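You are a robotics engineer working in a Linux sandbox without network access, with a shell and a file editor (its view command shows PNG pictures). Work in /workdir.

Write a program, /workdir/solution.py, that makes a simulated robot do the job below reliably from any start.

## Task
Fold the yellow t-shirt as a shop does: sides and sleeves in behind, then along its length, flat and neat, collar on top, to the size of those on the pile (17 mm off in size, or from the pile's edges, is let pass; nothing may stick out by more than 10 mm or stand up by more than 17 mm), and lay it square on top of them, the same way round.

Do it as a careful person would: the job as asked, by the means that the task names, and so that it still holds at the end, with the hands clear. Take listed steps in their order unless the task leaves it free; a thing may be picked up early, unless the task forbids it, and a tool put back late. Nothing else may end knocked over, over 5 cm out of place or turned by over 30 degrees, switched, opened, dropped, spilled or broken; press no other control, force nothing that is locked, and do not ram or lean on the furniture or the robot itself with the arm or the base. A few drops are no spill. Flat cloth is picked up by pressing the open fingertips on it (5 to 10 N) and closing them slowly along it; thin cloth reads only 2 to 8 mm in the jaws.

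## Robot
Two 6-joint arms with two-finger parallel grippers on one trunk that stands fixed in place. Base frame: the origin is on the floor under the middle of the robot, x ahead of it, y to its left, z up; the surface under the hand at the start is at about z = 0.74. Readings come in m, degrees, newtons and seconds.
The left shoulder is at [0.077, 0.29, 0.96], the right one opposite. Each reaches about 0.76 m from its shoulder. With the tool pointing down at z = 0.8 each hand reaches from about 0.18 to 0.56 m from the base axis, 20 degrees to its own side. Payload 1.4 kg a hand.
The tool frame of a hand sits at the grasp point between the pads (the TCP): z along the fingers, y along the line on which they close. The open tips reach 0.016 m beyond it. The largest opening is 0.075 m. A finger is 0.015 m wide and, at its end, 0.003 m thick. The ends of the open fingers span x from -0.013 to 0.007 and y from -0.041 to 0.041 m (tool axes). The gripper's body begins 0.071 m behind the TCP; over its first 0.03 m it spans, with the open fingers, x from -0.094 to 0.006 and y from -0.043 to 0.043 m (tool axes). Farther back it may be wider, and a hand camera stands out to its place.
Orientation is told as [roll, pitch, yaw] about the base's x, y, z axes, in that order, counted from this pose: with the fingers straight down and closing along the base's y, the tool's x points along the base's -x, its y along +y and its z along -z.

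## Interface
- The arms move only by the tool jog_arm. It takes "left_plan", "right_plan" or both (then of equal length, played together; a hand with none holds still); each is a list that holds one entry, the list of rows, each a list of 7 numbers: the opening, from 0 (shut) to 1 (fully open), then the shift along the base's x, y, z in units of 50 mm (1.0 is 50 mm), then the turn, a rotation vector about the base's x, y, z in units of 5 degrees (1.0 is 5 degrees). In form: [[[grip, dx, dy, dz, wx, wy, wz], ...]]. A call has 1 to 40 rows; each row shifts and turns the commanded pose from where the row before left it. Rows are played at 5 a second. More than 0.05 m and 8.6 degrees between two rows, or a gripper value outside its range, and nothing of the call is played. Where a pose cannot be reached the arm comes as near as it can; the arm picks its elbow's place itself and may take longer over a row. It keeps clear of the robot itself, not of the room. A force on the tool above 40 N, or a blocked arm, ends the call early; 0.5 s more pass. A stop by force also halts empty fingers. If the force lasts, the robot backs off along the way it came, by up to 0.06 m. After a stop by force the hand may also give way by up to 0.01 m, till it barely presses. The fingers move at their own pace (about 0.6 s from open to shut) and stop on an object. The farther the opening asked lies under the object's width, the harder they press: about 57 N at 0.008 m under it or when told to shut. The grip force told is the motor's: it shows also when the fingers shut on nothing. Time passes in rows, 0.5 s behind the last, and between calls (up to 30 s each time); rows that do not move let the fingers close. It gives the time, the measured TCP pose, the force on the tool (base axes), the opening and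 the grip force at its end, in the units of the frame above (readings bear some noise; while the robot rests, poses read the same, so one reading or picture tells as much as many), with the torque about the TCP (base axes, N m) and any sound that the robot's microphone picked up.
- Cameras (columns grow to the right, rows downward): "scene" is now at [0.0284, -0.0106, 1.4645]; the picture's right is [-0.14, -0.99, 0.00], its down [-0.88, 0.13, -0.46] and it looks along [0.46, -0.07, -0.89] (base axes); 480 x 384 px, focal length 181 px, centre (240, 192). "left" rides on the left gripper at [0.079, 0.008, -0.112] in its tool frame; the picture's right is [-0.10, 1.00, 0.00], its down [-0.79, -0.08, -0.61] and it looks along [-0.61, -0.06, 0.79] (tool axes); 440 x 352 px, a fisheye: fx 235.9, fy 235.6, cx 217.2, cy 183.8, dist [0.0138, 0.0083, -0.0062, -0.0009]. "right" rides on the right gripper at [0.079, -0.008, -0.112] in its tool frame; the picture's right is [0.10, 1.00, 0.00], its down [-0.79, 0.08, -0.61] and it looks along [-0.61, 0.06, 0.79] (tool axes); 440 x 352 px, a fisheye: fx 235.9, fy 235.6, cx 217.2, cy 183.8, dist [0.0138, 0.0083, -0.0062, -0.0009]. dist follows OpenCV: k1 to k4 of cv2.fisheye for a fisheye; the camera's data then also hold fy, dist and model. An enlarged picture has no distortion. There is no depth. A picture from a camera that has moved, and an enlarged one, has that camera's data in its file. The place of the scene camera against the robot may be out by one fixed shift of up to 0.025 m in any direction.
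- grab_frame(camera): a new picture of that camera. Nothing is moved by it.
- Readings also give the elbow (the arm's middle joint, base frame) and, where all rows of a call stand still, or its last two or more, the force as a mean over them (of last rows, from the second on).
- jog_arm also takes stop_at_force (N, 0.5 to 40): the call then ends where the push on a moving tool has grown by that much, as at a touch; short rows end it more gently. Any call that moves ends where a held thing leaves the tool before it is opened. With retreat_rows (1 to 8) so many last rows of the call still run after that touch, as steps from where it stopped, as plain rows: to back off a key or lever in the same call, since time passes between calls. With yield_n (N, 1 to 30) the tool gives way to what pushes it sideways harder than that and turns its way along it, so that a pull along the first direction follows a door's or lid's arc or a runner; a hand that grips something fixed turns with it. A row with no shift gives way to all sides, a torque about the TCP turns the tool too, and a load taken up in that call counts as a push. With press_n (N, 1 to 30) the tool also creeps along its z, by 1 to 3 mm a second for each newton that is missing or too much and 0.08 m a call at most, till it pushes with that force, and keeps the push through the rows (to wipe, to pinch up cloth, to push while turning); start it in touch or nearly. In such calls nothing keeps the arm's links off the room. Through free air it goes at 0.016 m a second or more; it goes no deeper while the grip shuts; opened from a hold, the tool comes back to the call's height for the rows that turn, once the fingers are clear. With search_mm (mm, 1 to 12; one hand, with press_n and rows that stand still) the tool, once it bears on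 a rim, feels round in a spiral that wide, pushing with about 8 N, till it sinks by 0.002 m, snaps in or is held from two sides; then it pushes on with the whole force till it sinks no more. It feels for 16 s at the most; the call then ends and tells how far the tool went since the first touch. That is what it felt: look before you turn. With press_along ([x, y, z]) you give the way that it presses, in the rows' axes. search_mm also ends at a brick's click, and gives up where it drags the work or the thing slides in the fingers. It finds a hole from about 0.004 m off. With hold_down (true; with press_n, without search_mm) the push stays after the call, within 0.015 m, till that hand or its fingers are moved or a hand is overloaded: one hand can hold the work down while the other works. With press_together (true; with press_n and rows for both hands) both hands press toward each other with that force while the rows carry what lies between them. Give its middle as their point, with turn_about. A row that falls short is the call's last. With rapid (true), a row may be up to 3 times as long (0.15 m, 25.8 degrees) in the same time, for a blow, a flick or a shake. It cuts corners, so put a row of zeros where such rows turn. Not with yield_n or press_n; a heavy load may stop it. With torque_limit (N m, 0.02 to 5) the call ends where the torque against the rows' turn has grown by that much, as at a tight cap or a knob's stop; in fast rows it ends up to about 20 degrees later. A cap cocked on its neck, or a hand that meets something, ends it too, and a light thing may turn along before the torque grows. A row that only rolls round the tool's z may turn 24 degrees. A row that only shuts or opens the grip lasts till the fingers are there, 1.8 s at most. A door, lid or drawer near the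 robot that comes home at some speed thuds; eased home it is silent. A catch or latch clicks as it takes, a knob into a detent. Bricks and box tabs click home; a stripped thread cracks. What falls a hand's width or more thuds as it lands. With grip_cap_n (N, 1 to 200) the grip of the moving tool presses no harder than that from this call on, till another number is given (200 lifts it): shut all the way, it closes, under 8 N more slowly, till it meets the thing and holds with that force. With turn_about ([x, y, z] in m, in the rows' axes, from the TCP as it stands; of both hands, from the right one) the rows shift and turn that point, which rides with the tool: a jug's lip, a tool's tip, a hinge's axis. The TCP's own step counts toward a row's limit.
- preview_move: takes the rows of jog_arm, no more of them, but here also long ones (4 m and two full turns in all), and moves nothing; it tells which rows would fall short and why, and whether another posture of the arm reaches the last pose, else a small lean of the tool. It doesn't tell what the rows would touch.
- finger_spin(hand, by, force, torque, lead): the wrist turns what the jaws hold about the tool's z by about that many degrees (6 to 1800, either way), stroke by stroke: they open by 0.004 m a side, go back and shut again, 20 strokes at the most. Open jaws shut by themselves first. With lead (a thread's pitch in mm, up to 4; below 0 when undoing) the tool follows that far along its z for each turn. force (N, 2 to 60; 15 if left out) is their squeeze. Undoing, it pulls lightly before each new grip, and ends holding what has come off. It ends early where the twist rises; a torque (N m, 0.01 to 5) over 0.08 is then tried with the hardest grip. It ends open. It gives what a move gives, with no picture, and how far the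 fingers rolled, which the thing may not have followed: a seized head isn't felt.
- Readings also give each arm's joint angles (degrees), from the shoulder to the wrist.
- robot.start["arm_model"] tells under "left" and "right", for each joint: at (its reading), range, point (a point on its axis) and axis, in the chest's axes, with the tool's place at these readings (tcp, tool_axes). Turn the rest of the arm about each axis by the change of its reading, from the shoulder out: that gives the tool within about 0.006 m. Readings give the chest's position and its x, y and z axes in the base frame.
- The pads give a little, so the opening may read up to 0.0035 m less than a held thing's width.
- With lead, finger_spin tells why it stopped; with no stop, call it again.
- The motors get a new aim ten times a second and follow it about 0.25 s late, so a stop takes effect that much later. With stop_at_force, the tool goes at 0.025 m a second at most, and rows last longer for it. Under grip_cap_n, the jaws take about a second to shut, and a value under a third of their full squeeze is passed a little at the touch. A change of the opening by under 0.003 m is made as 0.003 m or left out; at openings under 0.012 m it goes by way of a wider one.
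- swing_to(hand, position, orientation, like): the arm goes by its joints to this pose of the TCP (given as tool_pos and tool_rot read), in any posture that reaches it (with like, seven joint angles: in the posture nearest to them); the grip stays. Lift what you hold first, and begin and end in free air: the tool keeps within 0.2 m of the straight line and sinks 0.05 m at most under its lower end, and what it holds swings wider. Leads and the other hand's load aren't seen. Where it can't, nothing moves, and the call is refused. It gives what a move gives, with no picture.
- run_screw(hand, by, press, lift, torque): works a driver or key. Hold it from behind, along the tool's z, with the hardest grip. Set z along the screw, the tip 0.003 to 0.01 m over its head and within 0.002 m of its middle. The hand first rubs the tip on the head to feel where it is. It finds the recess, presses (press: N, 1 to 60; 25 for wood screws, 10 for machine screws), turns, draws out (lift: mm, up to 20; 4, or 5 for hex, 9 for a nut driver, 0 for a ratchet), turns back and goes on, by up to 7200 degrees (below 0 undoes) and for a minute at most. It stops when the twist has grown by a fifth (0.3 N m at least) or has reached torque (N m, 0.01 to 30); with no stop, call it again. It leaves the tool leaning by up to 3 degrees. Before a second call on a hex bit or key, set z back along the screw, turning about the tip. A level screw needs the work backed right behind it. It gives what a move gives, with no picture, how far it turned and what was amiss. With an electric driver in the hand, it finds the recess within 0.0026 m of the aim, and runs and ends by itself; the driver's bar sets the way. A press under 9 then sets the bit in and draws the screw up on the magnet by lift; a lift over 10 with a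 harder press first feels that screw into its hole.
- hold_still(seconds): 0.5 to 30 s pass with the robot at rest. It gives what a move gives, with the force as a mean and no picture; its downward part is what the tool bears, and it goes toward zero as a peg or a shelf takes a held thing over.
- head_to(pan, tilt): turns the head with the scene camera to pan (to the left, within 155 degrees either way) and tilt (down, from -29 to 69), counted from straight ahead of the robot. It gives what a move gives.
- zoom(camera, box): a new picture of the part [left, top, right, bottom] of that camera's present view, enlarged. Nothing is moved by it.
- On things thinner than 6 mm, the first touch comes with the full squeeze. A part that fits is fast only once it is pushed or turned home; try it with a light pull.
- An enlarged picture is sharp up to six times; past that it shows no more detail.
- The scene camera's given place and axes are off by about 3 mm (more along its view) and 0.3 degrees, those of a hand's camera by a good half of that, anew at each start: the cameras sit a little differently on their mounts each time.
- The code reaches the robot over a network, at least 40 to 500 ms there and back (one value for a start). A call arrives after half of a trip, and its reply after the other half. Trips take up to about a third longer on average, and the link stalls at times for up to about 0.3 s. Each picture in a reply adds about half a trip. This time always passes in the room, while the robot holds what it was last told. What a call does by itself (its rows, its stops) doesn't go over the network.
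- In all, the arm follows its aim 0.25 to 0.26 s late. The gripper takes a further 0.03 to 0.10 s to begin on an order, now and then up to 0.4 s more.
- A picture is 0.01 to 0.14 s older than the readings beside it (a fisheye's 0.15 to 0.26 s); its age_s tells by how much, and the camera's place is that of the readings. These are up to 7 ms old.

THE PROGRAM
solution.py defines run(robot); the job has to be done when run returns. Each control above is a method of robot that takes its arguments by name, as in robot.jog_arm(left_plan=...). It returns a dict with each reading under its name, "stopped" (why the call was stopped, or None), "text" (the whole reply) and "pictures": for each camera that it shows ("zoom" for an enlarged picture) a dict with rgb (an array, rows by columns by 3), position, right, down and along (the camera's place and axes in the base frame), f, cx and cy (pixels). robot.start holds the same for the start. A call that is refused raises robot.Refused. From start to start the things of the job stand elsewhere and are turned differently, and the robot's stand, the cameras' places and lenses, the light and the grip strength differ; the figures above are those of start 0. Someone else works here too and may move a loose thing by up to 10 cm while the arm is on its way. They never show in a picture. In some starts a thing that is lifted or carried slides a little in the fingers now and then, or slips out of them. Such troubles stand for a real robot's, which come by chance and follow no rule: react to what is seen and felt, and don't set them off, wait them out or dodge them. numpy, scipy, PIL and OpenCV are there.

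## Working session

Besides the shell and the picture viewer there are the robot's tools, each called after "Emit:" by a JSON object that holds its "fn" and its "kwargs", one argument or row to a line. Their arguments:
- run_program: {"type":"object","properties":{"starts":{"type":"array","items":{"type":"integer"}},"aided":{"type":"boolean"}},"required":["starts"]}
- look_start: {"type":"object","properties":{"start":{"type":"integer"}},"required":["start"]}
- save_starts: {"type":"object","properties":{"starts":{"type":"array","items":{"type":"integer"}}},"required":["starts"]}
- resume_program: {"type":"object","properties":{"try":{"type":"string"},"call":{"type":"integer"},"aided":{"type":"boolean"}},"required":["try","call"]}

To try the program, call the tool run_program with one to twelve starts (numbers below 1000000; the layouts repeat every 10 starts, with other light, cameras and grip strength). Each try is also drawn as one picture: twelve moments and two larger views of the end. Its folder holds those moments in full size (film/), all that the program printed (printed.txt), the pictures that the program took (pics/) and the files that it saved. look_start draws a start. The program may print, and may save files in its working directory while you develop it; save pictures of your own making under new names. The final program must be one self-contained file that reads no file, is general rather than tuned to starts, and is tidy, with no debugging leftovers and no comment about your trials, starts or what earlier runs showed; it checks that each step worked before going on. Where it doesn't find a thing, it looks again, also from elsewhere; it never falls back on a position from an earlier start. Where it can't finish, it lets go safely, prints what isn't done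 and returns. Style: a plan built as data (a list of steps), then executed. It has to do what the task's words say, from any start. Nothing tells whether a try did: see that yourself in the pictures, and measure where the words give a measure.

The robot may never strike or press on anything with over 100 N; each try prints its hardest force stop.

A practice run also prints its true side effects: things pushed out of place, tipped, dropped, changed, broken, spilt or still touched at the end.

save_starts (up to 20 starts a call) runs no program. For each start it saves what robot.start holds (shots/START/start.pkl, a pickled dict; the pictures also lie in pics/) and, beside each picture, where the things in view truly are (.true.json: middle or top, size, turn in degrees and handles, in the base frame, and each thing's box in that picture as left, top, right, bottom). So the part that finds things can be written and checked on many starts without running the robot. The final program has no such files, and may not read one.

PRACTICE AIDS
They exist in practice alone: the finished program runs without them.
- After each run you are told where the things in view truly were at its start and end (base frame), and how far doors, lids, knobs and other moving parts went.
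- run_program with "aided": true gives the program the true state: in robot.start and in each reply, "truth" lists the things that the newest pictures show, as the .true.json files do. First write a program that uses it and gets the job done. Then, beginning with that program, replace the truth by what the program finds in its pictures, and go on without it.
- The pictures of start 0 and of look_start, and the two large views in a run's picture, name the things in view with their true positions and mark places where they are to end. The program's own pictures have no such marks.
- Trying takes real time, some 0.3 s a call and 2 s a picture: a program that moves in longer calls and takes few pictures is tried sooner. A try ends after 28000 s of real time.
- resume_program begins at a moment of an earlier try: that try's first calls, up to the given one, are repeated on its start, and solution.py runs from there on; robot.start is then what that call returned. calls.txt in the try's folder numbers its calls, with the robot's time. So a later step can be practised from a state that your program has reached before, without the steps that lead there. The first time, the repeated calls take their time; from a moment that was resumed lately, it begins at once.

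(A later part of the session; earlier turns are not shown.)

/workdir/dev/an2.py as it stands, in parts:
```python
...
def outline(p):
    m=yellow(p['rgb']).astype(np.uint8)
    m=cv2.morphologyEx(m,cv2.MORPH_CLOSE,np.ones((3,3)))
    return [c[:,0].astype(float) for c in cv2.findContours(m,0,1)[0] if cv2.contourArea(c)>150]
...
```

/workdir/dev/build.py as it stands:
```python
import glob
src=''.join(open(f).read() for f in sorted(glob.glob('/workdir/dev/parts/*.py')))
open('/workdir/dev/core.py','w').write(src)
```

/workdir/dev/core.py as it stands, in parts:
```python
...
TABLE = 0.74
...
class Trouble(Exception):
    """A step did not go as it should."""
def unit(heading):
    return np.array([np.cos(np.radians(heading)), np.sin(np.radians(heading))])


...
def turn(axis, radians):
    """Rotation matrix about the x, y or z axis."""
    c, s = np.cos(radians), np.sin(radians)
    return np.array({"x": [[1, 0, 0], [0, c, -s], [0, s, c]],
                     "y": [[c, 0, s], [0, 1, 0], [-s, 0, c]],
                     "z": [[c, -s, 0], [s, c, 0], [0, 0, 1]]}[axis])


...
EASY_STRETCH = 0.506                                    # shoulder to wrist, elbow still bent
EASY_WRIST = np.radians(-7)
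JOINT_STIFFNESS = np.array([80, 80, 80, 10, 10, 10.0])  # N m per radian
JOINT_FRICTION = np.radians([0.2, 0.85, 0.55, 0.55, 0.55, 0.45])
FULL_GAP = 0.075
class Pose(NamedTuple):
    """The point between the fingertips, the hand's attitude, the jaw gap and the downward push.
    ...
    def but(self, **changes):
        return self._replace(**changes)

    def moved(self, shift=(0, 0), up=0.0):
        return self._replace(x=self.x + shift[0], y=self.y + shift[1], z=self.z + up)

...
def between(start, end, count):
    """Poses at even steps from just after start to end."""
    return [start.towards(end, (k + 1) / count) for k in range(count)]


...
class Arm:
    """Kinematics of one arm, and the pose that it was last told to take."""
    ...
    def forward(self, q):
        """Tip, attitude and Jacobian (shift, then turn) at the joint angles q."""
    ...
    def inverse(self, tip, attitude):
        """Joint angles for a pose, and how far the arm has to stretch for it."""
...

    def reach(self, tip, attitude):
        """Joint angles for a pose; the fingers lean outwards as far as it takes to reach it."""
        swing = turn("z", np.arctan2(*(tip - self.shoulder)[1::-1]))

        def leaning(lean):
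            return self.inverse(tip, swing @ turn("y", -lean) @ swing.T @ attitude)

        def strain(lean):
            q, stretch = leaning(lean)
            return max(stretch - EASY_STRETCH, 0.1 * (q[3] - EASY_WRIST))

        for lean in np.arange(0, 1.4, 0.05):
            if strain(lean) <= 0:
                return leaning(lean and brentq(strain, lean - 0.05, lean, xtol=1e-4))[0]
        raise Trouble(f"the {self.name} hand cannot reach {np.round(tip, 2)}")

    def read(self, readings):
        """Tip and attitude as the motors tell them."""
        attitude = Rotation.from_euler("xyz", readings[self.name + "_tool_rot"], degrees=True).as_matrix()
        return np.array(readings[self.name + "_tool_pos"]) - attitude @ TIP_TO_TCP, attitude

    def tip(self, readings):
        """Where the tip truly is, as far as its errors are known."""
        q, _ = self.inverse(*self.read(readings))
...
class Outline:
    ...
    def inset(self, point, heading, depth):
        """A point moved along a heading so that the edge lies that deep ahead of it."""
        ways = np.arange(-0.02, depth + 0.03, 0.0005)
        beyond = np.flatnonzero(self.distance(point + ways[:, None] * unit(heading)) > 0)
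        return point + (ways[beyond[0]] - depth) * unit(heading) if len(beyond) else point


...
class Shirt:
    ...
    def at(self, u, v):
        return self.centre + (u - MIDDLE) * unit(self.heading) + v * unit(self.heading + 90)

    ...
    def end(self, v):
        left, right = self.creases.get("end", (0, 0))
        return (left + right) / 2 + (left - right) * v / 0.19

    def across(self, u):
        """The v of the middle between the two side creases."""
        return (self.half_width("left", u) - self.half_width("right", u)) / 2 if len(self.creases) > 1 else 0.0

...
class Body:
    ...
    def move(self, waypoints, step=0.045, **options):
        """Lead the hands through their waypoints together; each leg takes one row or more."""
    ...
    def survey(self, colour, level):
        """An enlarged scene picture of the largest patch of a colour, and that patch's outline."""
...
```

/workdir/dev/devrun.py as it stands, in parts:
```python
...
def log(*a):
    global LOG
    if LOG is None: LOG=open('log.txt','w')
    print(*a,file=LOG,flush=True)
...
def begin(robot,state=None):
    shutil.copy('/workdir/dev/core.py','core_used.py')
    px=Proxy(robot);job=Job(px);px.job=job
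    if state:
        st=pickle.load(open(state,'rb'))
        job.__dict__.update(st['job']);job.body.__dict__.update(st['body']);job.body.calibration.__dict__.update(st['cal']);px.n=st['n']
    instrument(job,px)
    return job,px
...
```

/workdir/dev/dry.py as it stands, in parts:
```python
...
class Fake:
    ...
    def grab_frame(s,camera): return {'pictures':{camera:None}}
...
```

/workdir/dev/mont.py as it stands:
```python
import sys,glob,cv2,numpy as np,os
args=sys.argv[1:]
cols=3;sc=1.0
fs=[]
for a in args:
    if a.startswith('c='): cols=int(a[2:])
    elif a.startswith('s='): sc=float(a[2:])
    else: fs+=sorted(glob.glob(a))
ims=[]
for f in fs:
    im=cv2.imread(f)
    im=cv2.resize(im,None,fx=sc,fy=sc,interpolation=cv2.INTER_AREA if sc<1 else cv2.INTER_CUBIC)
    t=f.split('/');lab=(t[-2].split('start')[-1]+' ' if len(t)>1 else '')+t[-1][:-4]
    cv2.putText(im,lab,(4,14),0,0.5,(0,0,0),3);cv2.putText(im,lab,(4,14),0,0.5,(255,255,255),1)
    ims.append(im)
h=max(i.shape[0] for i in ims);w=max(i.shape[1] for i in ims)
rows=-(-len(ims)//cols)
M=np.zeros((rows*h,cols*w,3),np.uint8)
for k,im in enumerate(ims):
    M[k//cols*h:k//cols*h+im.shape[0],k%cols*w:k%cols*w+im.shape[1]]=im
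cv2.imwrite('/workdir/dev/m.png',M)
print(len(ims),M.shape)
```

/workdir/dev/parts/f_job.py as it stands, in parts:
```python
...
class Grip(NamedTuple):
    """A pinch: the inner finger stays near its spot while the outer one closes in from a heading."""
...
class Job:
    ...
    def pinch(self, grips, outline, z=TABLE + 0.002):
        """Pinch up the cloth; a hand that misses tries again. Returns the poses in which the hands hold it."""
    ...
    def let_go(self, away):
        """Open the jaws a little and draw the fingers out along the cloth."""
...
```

View /workdir/dev/m.png

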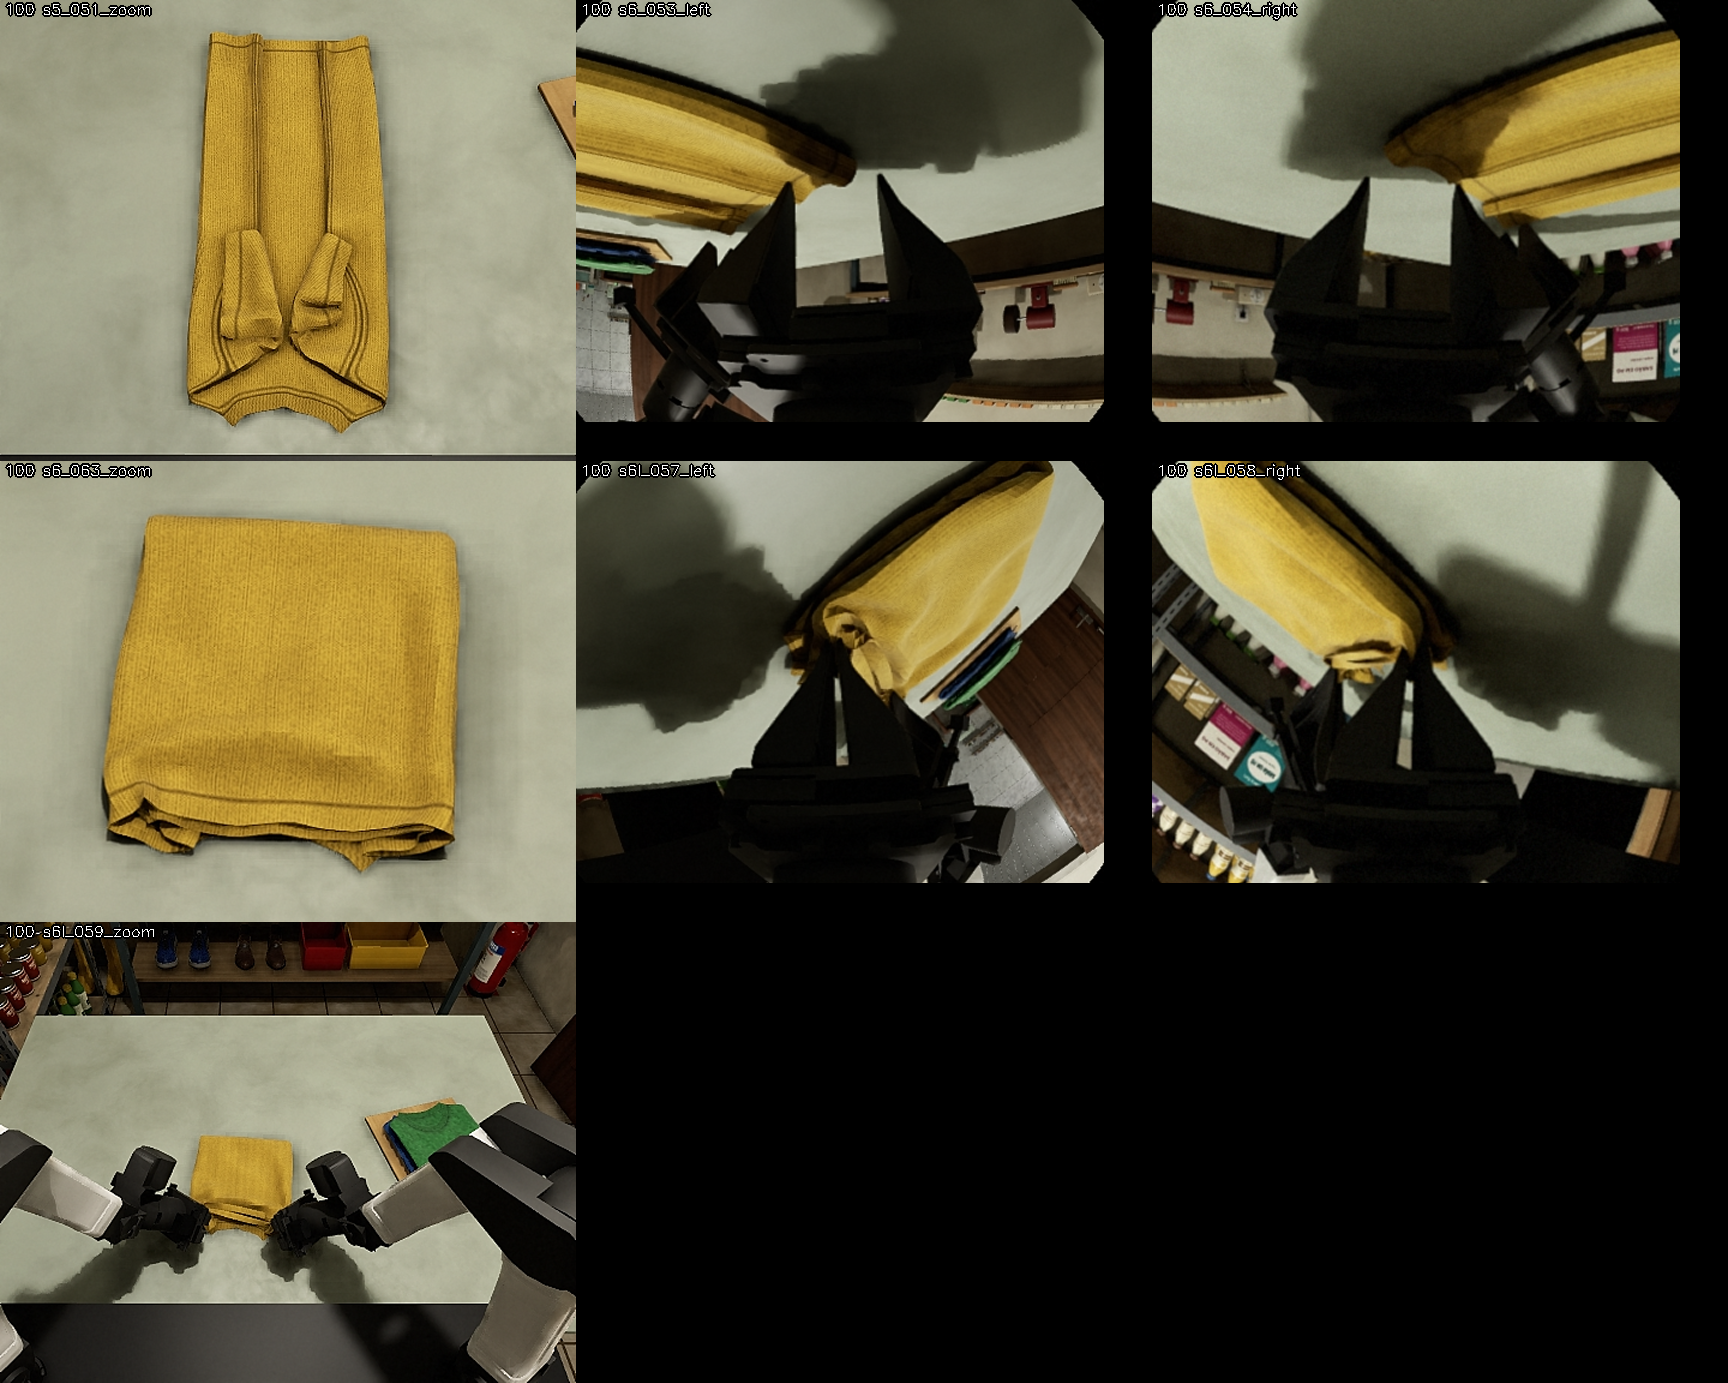

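```bash
cd /workdir
cat > solution.py <<'E'
import sys; sys.path.insert(0,'/workdir/dev')
from devrun import *
def run(robot):
    job,px=begin(robot,'/workdir/runs/017_start100/state_6.pkl');px.tag='c'
    body,sh,pile=job.body,job.shirt,job.pile
    def shot():
        px.grab_frame(camera='left');px.grab_frame(camera='right');px.zoom(camera='scene',box=[180,70,440,278])
    out=sh.axis-180;u=sh.end(0)+.036
    g=Grip(sh.outline.inset(sh.at(u,sh.across(u)),out,.036),out,out-90,-22,6,.05)
    held=job.pinch({'right':g},sh.outline,TABLE+.005)['right'];shot()
    L=sh.length;top=.79
    up=held.moved(-.12*unit(out)).but(z=TABLE+L+.03,pitch=0,roll=35)
    near=pile.middle-unit(pile.axis)*(L/2-.012)
    a=Pose(*(near+unit(pile.axis)*(L+.005)),top+L,pile.axis-90,0,40)
    b=Pose(*near,top+.02,pile.axis-90,0,50)
    body.move({'right':[held.moved(up=.01),*between(held.moved(up=.02),up,9),up.but(z=a.z+.02)]})
    body.move({'left':[Pose(.4,.2,.86,-90,45)]});shot()
    body.move({'right':[*between(up.but(z=a.z+.02),a.moved(up=.02),14),a,a]});shot()
    body.move({'right':between(a,b,14)});shot()
    job.let_go({'right':pile.axis+180})
    body.survey(yellow,.81)
    log(px.truth)
E
```

```text
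(no output)
```

Emit:
{"fn": "resume_program", "kwargs": {
  "try": "017_start100",
  "call": 63,
  "aided": true
}}

```text
start 100: the program crashed; ended at 109 s after 1 calls; force stops 0; side effects: none; picture: runs/018_start100/film.png
truly, at the start (base frame, m): yellow t-shirt middle [0.549, -0.022, 0.742], its own corners (two of the hem, then the upper outer ends) [[0.32, -0.191, 0.742], [0.316, 0.142, 0.742], [0.661, 0.232, 0.743], [0.667, -0.273, 0.743]], the middle of its top edge [0.752, -0.019, 0.742], 100% lying open; folded green t-shirt middle [0.484, -0.418, 0.78], turned -74.0 degrees; folded blue t-shirt middle [0.493, -0.406, 0.759], turned -76.0 degrees; linen board middle [0.488, -0.412, 0.744], turned -75.0 degrees
truly, at the end (base frame, m): yellow t-shirt middle [0.423, 0.006, 0.752], its own corners (two of the hem, then the upper outer ends) [[0.308, 0.067, 0.744], [0.305, -0.047, 0.744], [0.392, -0.031, 0.754], [0.384, 0.06, 0.752]], the middle of its top edge [0.321, 0.014, 0.746], 29% lying open; folded blue t-shirt middle [0.493, -0.406, 0.759], turned -76.0 degrees; folded green t-shirt middle [0.484, -0.418, 0.78], turned -74.0 degrees; linen board middle [0.488, -0.412, 0.744], turned -75.0 degrees
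Traceback (most recent call last):
  File "solution.py", line 10, in run
    held=job.pinch({'right':g},sh.outline,TABLE+.005)['right'];shot()
         ~~~~~~~~~^^^^^^^^^^^^^^^^^^^^^^^^^^^^^^^^^^^
  File "/workdir/dev/core.py", line 617, in pinch
    body.hover({hand: grip.pose(grip.gap, z) for hand, grip in grips.items()}, outline)
    ~~~~~~~~~~^^^^^^^^^^^^^^^^^^^^^^^^^^^^^^^^^^^^^^^^^^^^^^^^^^^^^^^^^^^^^^^^^^^^^^^^^
  File "/workdir/dev/core.py", line 523, in hover
    self.move({hand: [pose.but(z=0.88, push=0), pose.but(push=0).moved(up=height)] for hand, pose in poses.items()})
    ~~~~~~~~~^^^^^^^^^^^^^^^^^^^^^^^^^^^^^^^^^^^^^^^^^^^^^^^^^^^^^^^^^^^^^^^^^^^^^^^^^^^^^^^^^^^^^^^^^^^^^^^^^^^^^^^
  File "/workdir/dev/core.py", line 509, in move
    raise Trouble(f"a move ended early ({stop})")
core.Trouble: a move ended early (out of reach)
```

```bash
cd /workdir; cat runs/018_start100/log.txt | cut -c1-400; python - <<'E'
import pickle
st=pickle.load(open('/workdir/shots/0/start.pkl','rb'))
for j in st['arm_model']['right']['joints'] if 'joints' in st['arm_model']['right'] else st['arm_model']['right'].items(): print(j)
E
```

```text
   64 hover      t=109 w=5 r p=[507  -4 775] o=[-95 -22  -6] err=[ -2.1  -3.9 104.9] F=[-11.8  -4.6  -1.8] op=50.0 gf=0
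      ['right hand out of reach, approached as far as the arm can: row 14 (row 14: joint 6 at its end (1 is at the shoulder); short by 0.006 m and 1.0 degrees)']
('at', [33.23, 19.23, 0.0, 87.98, 72.05, 89.94, 32.92])
('range', [[-148.0, 173.0], [-88.0, 118.0], [0.0, 0.0], [2.0, 175.0], [-88.0, 88.0], [2.0, 178.0], [-118.0, 118.0]])
('point', [[0.06, -0.3, -0.0409], [0.0767, -0.289, 0.0], [0.0767, -0.289, 0.0], [0.1494, -0.2414, 0.2493], [0.3601, -0.1034, 0.2341], [0.3939, -0.0812, 0.1606], [0.3612, -0.1026, 0.1248]])
('axis', [[0.0, 0.0, 1.0], [-0.548, 0.8365, 0.0], [0.0, 0.0, 0.0], [-0.548, 0.8365, 0.0], [-0.548, 0.8365, 0.0], [-0.8364, -0.5479, -0.013], [0.0103, 0.008, -0.9999]])
('slides', [False, False, False, False, False, False, False])
('tcp', [0.3186, -0.1018, -0.0066])
('tool_axes', [[-0.9999, -0.0054, -0.0104], [-0.0055, 1.0, 0.0079], [0.0103, 0.008, -0.9999]])
```

```bash
cd /workdir && python - <<'E'
p='dev/parts/b_arm.py';s=open(p).read()
a=s.index("    def reach(");b=s.index("    def read(")
s=s[:a]+'''    def reach(self, tip, attitude):
        """Joint angles for a pose; the fingers lean outwards and twist as far as it takes to reach it."""
        swing = turn("z", np.arctan2(*(tip - self.shoulder)[1::-1]))

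        def leaning(lean):
            return self.inverse(tip, swing @ turn("y", -lean) @ swing.T @ attitude)

        def strain(lean):
            q, stretch = leaning(lean)
            return max(stretch - EASY_STRETCH, 0.1 * (q[3] - EASY_WRIST))

        for _ in range(6):
            lean = next((lean for lean in np.arange(0, 1.4, 0.05) if strain(lean) <= 0), None)
            if lean is None:
                break
            q, _ = leaning(lean and brentq(strain, lean - 0.05, lean, xtol=1e-4))
            excess = q[5] - np.clip(q[5], -EASY_TWIST, EASY_TWIST)
            if abs(excess) < 0.005:
                return q
            attitude = attitude @ turn("z", -excess)
        raise Trouble(f"the {self.name} hand cannot reach {np.round(tip, 2)}")

'''+s[b:]
s=s.replace("EASY_WRIST = np.radians(-7)\n","EASY_WRIST = np.radians(-7)\nEASY_TWIST = np.radians(112)\n")
open(p,'w').write(s)
E
python dev/dry.py '[4]' | tail -8; python - <<'E'
import sys;sys.path.insert(0,'/workdir/dev')
from core import *
st=pickle=__import__('pickle').load(open('/workdir/shots/0/start.pkl','rb'))
A=Arm('right',st)
for p in [Pose(.525,0,.745,-95,-22,-6),Pose(.525,0,.745,-95,0,-6),Pose(.525,0,.745,85,30,6),Pose(.59,-.39,1.02,-74,0,40),Pose(.38,-.45,.81,-74,0,50),Pose(.59,-.39,1.02,106,0,-40),Pose(.38,-.45,.81,106,0,-50)]:
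    q=A.reach(np.array(p[:3]),p.attitude);print(np.degrees(q).round(),np.degrees(Rotation.from_matrix(A.forward(q)[1]@p.attitude.T).as_rotvec()).round())
E
```

```text
     park         n= 18 
turn the shirt across the table : llean=-14#4 rlean=-22#4
fold the near side in : 
draw the shirt nearer : 
fold the far side in : llean=-2#4
turn the collar towards the robot : lplate=13#4 lJ6=9#4 rlean=-34#4
fold the hem up to the shoulders : ltable=25#4 rtable=25#4 hands=28#4 llean=-20#4 rlean=-20#4
time 95.5
[  22.   70.  -37.  -38.   22. -112.] [ 0. -3.  7.]
[  27.   75.  -53.  -24.    4. -112.] [ 5. -7. 11.]
[ 27.  74. -51. -35.  28.  53.] [ 0. -0.  0.]
[-21.  35. -31. -38.  23. -60.] [ 0.  0. -0.]
[-49.  24.  45. -95.  44. -35.] [-0. -0.  0.]
[-11.  22. -11. -47.  17. 111.] [-0.  0. -0.]
[ -38.   11.   64. -109.   39.  110.] [ 16.   5. -14.]
```

```bash
cd /workdir && sed -i 's/out,out-90,-22,6,.05)/out,out-86,-25,5,.05)/' solution.py
```

```text
(no output)
```

Emit:
{"fn": "resume_program", "kwargs": {
  "try": "017_start100",
  "call": 63,
  "aided": true
}}

```text
start 100: the program ran to its end; ended at 135 s after 23 calls; force stops 0; side effects: none; picture: runs/019_start100/film.png
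truly, at the start (base frame, m): yellow t-shirt middle [0.549, -0.022, 0.742], its own corners (two of the hem, then the upper outer ends) [[0.32, -0.191, 0.742], [0.316, 0.142, 0.742], [0.661, 0.232, 0.743], [0.667, -0.273, 0.743]], the middle of its top edge [0.752, -0.019, 0.742], 100% lying open; folded green t-shirt middle [0.484, -0.418, 0.78], turned -74.0 degrees; folded blue t-shirt middle [0.493, -0.406, 0.759], turned -76.0 degrees; linen board middle [0.488, -0.412, 0.744], turned -75.0 degrees
truly, at the end (base frame, m): yellow t-shirt middle [0.493, -0.428, 0.804], its own corners (two of the hem, then the upper outer ends) [[0.593, -0.349, 0.782], [0.561, -0.48, 0.792], [0.516, -0.461, 0.807], [0.589, -0.29, 0.756]], the middle of its top edge [0.584, -0.418, 0.799], 30% lying open; folded green t-shirt middle [0.484, -0.418, 0.78], turned -74.0 degrees; folded blue t-shirt middle [0.493, -0.406, 0.759], turned -76.0 degrees; linen board middle [0.488, -0.412, 0.744], turned -75.0 degrees
```

```bash
cd /workdir; cat runs/019_start100/log.txt | cut -c1-200; python dev/mont.py c=4 s=1 'runs/019_start100/c_*.png'
```

```text
   64 hover      t=110 w=5 r p=[507  -4 775] o=[-91 -25  -5] err=[-0.2  0.8  0.2] F=[-13.7  -4.5   2. ] op=50.0 gf=0
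   65 sight r True [0.9 4.6] innov [-5.6 -0.2 -1.5 -0.4  0.3 -0.2] sd [2.1 1.7 1.9 0.7 0.6 0.6]
   66 pinch      t=113 w=54 r p=[484  -2 745] o=[-91 -25  -5] err=[ 5.  -2.7 -1.9] F=[6.7 1.2 3.6] op=3.6 gf=38
   70 run        t=116 w=123 r p=[ 369    5 1040] o=[-91   0  35] err=[-1.4 -1.1 -0.8] F=[-3.8 -5.  -4.2] op=3.4 gf=37
   71 run        t=120 w=163 l p=[400 200 860] o=[-90  45   0] err=[-2.   0.  -2.3] F=[-7.8 -1.5  0.7] op=0.0 gf=44
   75 run        t=124 w=225 r p=[ 599 -384 1020] o=[-73   0  40] err=[-4.  -2.3 -2.4] F=[ 3.2 -1.6  1.6] op=3.4 gf=37
   79 run        t=128 w=294 r p=[ 375 -454  810] o=[-73   0  50] err=[ 0.1  1.2 -2.6] F=[ 2.5 -1.7  2.3] op=3.4 gf=37
   83 let_go     t=131 w=331 r p=[ 342 -464  870] o=[-73   0  50] err=[-2.6  0.7 -1.8] F=[ 1.5  0.9 -3.8] op=18.4 gf=0
{'name': 'yellow t-shirt', 'centre': [0.493, -0.428, 0.804], 'corners': [[0.392, -0.412, 0.808], [0.396, -0.54, 0.81], [0.598, -0.496, 0.8], [0.578, -0.276, 0.756]], 'top_z': 0.836, 'own_corners': [[0
14 (1536, 1920, 3)
```

View /workdir/dev/m.png

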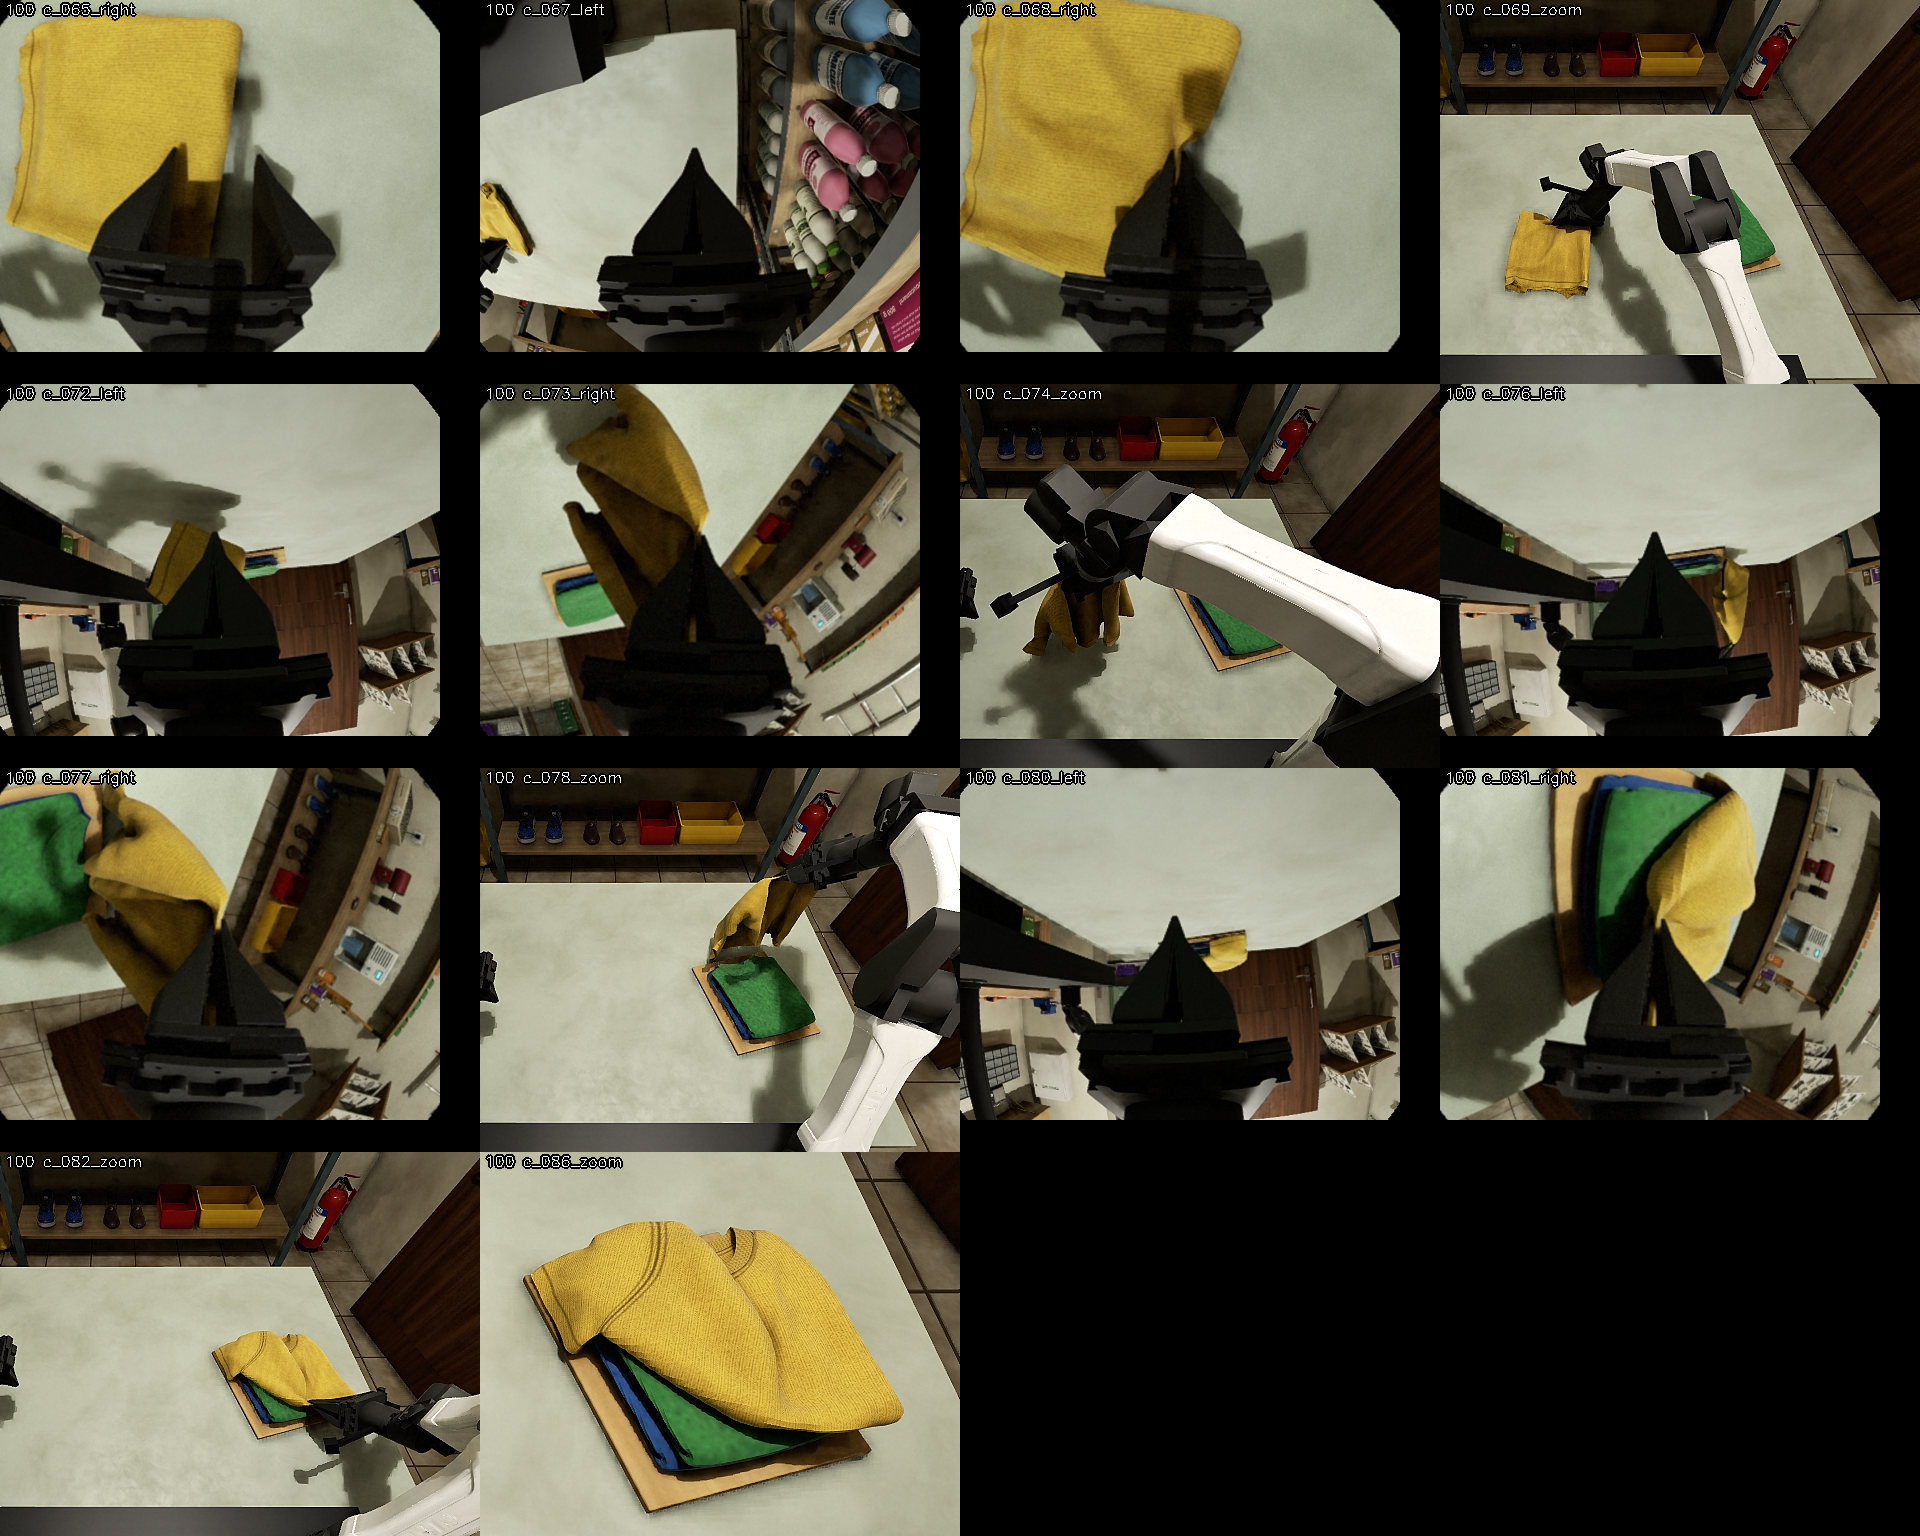

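```bash
cd /workdir
python - <<'E'
import json,glob,numpy as np
for n in range(20):
    T={}
    for f in glob.glob(f'/workdir/shots/{n}/pics/*.true.json'):
        for t in json.load(open(f))['things']: T[t['name']]=t
    g=T.get('folded green t-shirt');b=T.get('linen board');bl=T.get('folded blue t-shirt')
    if not g: print(n,list(T));continue
    h=np.radians(g['yaw']+90);R=np.array([[np.cos(h),np.sin(h)],[-np.sin(h),np.cos(h)]])
    f=lambda t:(np.round(R@(np.array(t['centre'][:2])-g['centre'][:2])*1000),t['yaw']-g['yaw'],t['size']) if t else None
    print(n,g['centre'],g['yaw']+90,g['size'],'board',f(b),'blue',f(bl))
E
python dev/fitview.py c=3 s=2 w=.34 h=.36 k=1 'runs/013_start*/state_0.pkl'
```

```text
0 [0.484, -0.418, 0.78] 16.0 [0.189, 0.229, 0.021] board (array([5., 5.]), -1.0, [0.22, 0.26, 0.009]) blue (array([12.,  9.]), -2.0, [0.189, 0.229, 0.021])
1 [0.436, -0.368, 0.78] 13.0 [0.189, 0.229, 0.021] board (array([5., 4.]), -1.0, [0.22, 0.26, 0.009]) blue (array([13.,  9.]), -2.0, [0.189, 0.229, 0.021])
2 [0.503, -0.437, 0.78] 20.0 [0.189, 0.229, 0.021] board (array([5., 5.]), -1.0, [0.22, 0.26, 0.009]) blue (array([11.,  7.]), -3.0, [0.189, 0.229, 0.021])
3 [0.451, -0.359, 0.78] -12.0 [0.189, 0.229, 0.021] board (array([5., 5.]), -2.0, [0.22, 0.26, 0.009]) blue (array([9., 1.]), -3.0, [0.189, 0.229, 0.021])
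4 [0.469, -0.4, 0.78] -8.0 [0.189, 0.229, 0.021] board None blue (array([10., -3.]), -2.0, [0.189, 0.229, 0.021])
5 [0.433, -0.383, 0.78] 1.0 [0.189, 0.229, 0.021] board (array([5., 5.]), -1.0, [0.22, 0.26, 0.009]) blue (array([10.,  4.]), -2.0, [0.189, 0.229, 0.021])
6 [0.513, -0.392, 0.78] -3.0 [0.189, 0.229, 0.021] board (array([6., 4.]), -1.0, [0.22, 0.26, 0.009]) blue (array([10.,  1.]), -3.0, [0.189, 0.229, 0.021])
7 [0.473, -0.44, 0.78] -30.0 [0.189, 0.229, 0.021] board (array([5., 5.]), -1.0, [0.22, 0.26, 0.009]) blue (array([6., 8.]), -2.0, [0.189, 0.229, 0.021])
8 [0.412, -0.434, 0.78] 1.0 [0.189, 0.229, 0.021] board (array([5., 5.]), -2.0, [0.22, 0.26, 0.009]) blue (array([10.,  4.]), -3.0, [0.189, 0.229, 0.021])
9 [0.514, -0.449, 0.78] 27.0 [0.189, 0.229, 0.021] board (array([5., 5.]), -1.0, [0.22, 0.26, 0.009]) blue (array([8., 2.]), -2.0, [0.189, 0.229, 0.021])
10 ['yellow t-shirt']
11 [0.436, -0.368, 0.78] 13.0 [0.189, 0.229, 0.021] board (array([5., 4.]), -1.0, [0.22, 0.26, 0.009]) blue (array([13.,  9.]), -2.0, [0.189, 0.229, 0.021])
12 [0.503, -0.437, 0.78] 20.0 [0.189, 0.229, 0.021] board (array([5., 5.]), -1.0, [0.22, 0.26, 0.009]) blue (array([11.,  7.]), -3.0, [0.189, 0.229, 0.021])
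13 [0.45, -0.359, 0.78] -13.0 [0.189, 0.229, 0.021] board (array([5., 4.]), -1.0, [0.22, 0.26, 0.009]) blue (array([10.,  1.]), -2.0, [0.189, 0.229, 0.021])
14 [0.469, -0.4, 0.78] -8.0 [0.189, 0.229, 0.021] board (array([5., 5.]), -1.0, [0.22, 0.26, 0.009]) blue (array([10., -3.]), -2.0, [0.189, 0.229, 0.021])
15 [0.433, -0.383, 0.78] 1.0 [0.189, 0.229, 0.021] board (array([5., 5.]), -1.0, [0.22, 0.26, 0.009]) blue (array([10.,  4.]), -2.0, [0.189, 0.229, 0.021])
16 [0.513, -0.392, 0.78] -3.0 [0.189, 0.229, 0.021] board (array([5., 4.]), -1.0, [0.22, 0.26, 0.009]) blue (array([10.,  1.]), -3.0, [0.189, 0.229, 0.021])
17 [0.473, -0.44, 0.78] -30.0 [0.189, 0.229, 0.021] board (array([5., 5.]), -1.0, [0.22, 0.26, 0.009]) blue (array([6., 8.]), -2.0, [0.189, 0.229, 0.021])
18 [0.412, -0.434, 0.78] 1.0 [0.189, 0.229, 0.021] board (array([5., 5.]), -2.0, [0.22, 0.26, 0.009]) blue (array([10.,  4.]), -3.0, [0.189, 0.229, 0.021])
19 [0.514, -0.449, 0.78] 27.0 [0.189, 0.229, 0.021] board (array([5., 5.]), -1.0, [0.22, 0.26, 0.009]) blue (array([8., 2.]), -2.0, [0.189, 0.229, 0.021])
(721, 2043, 3)
```

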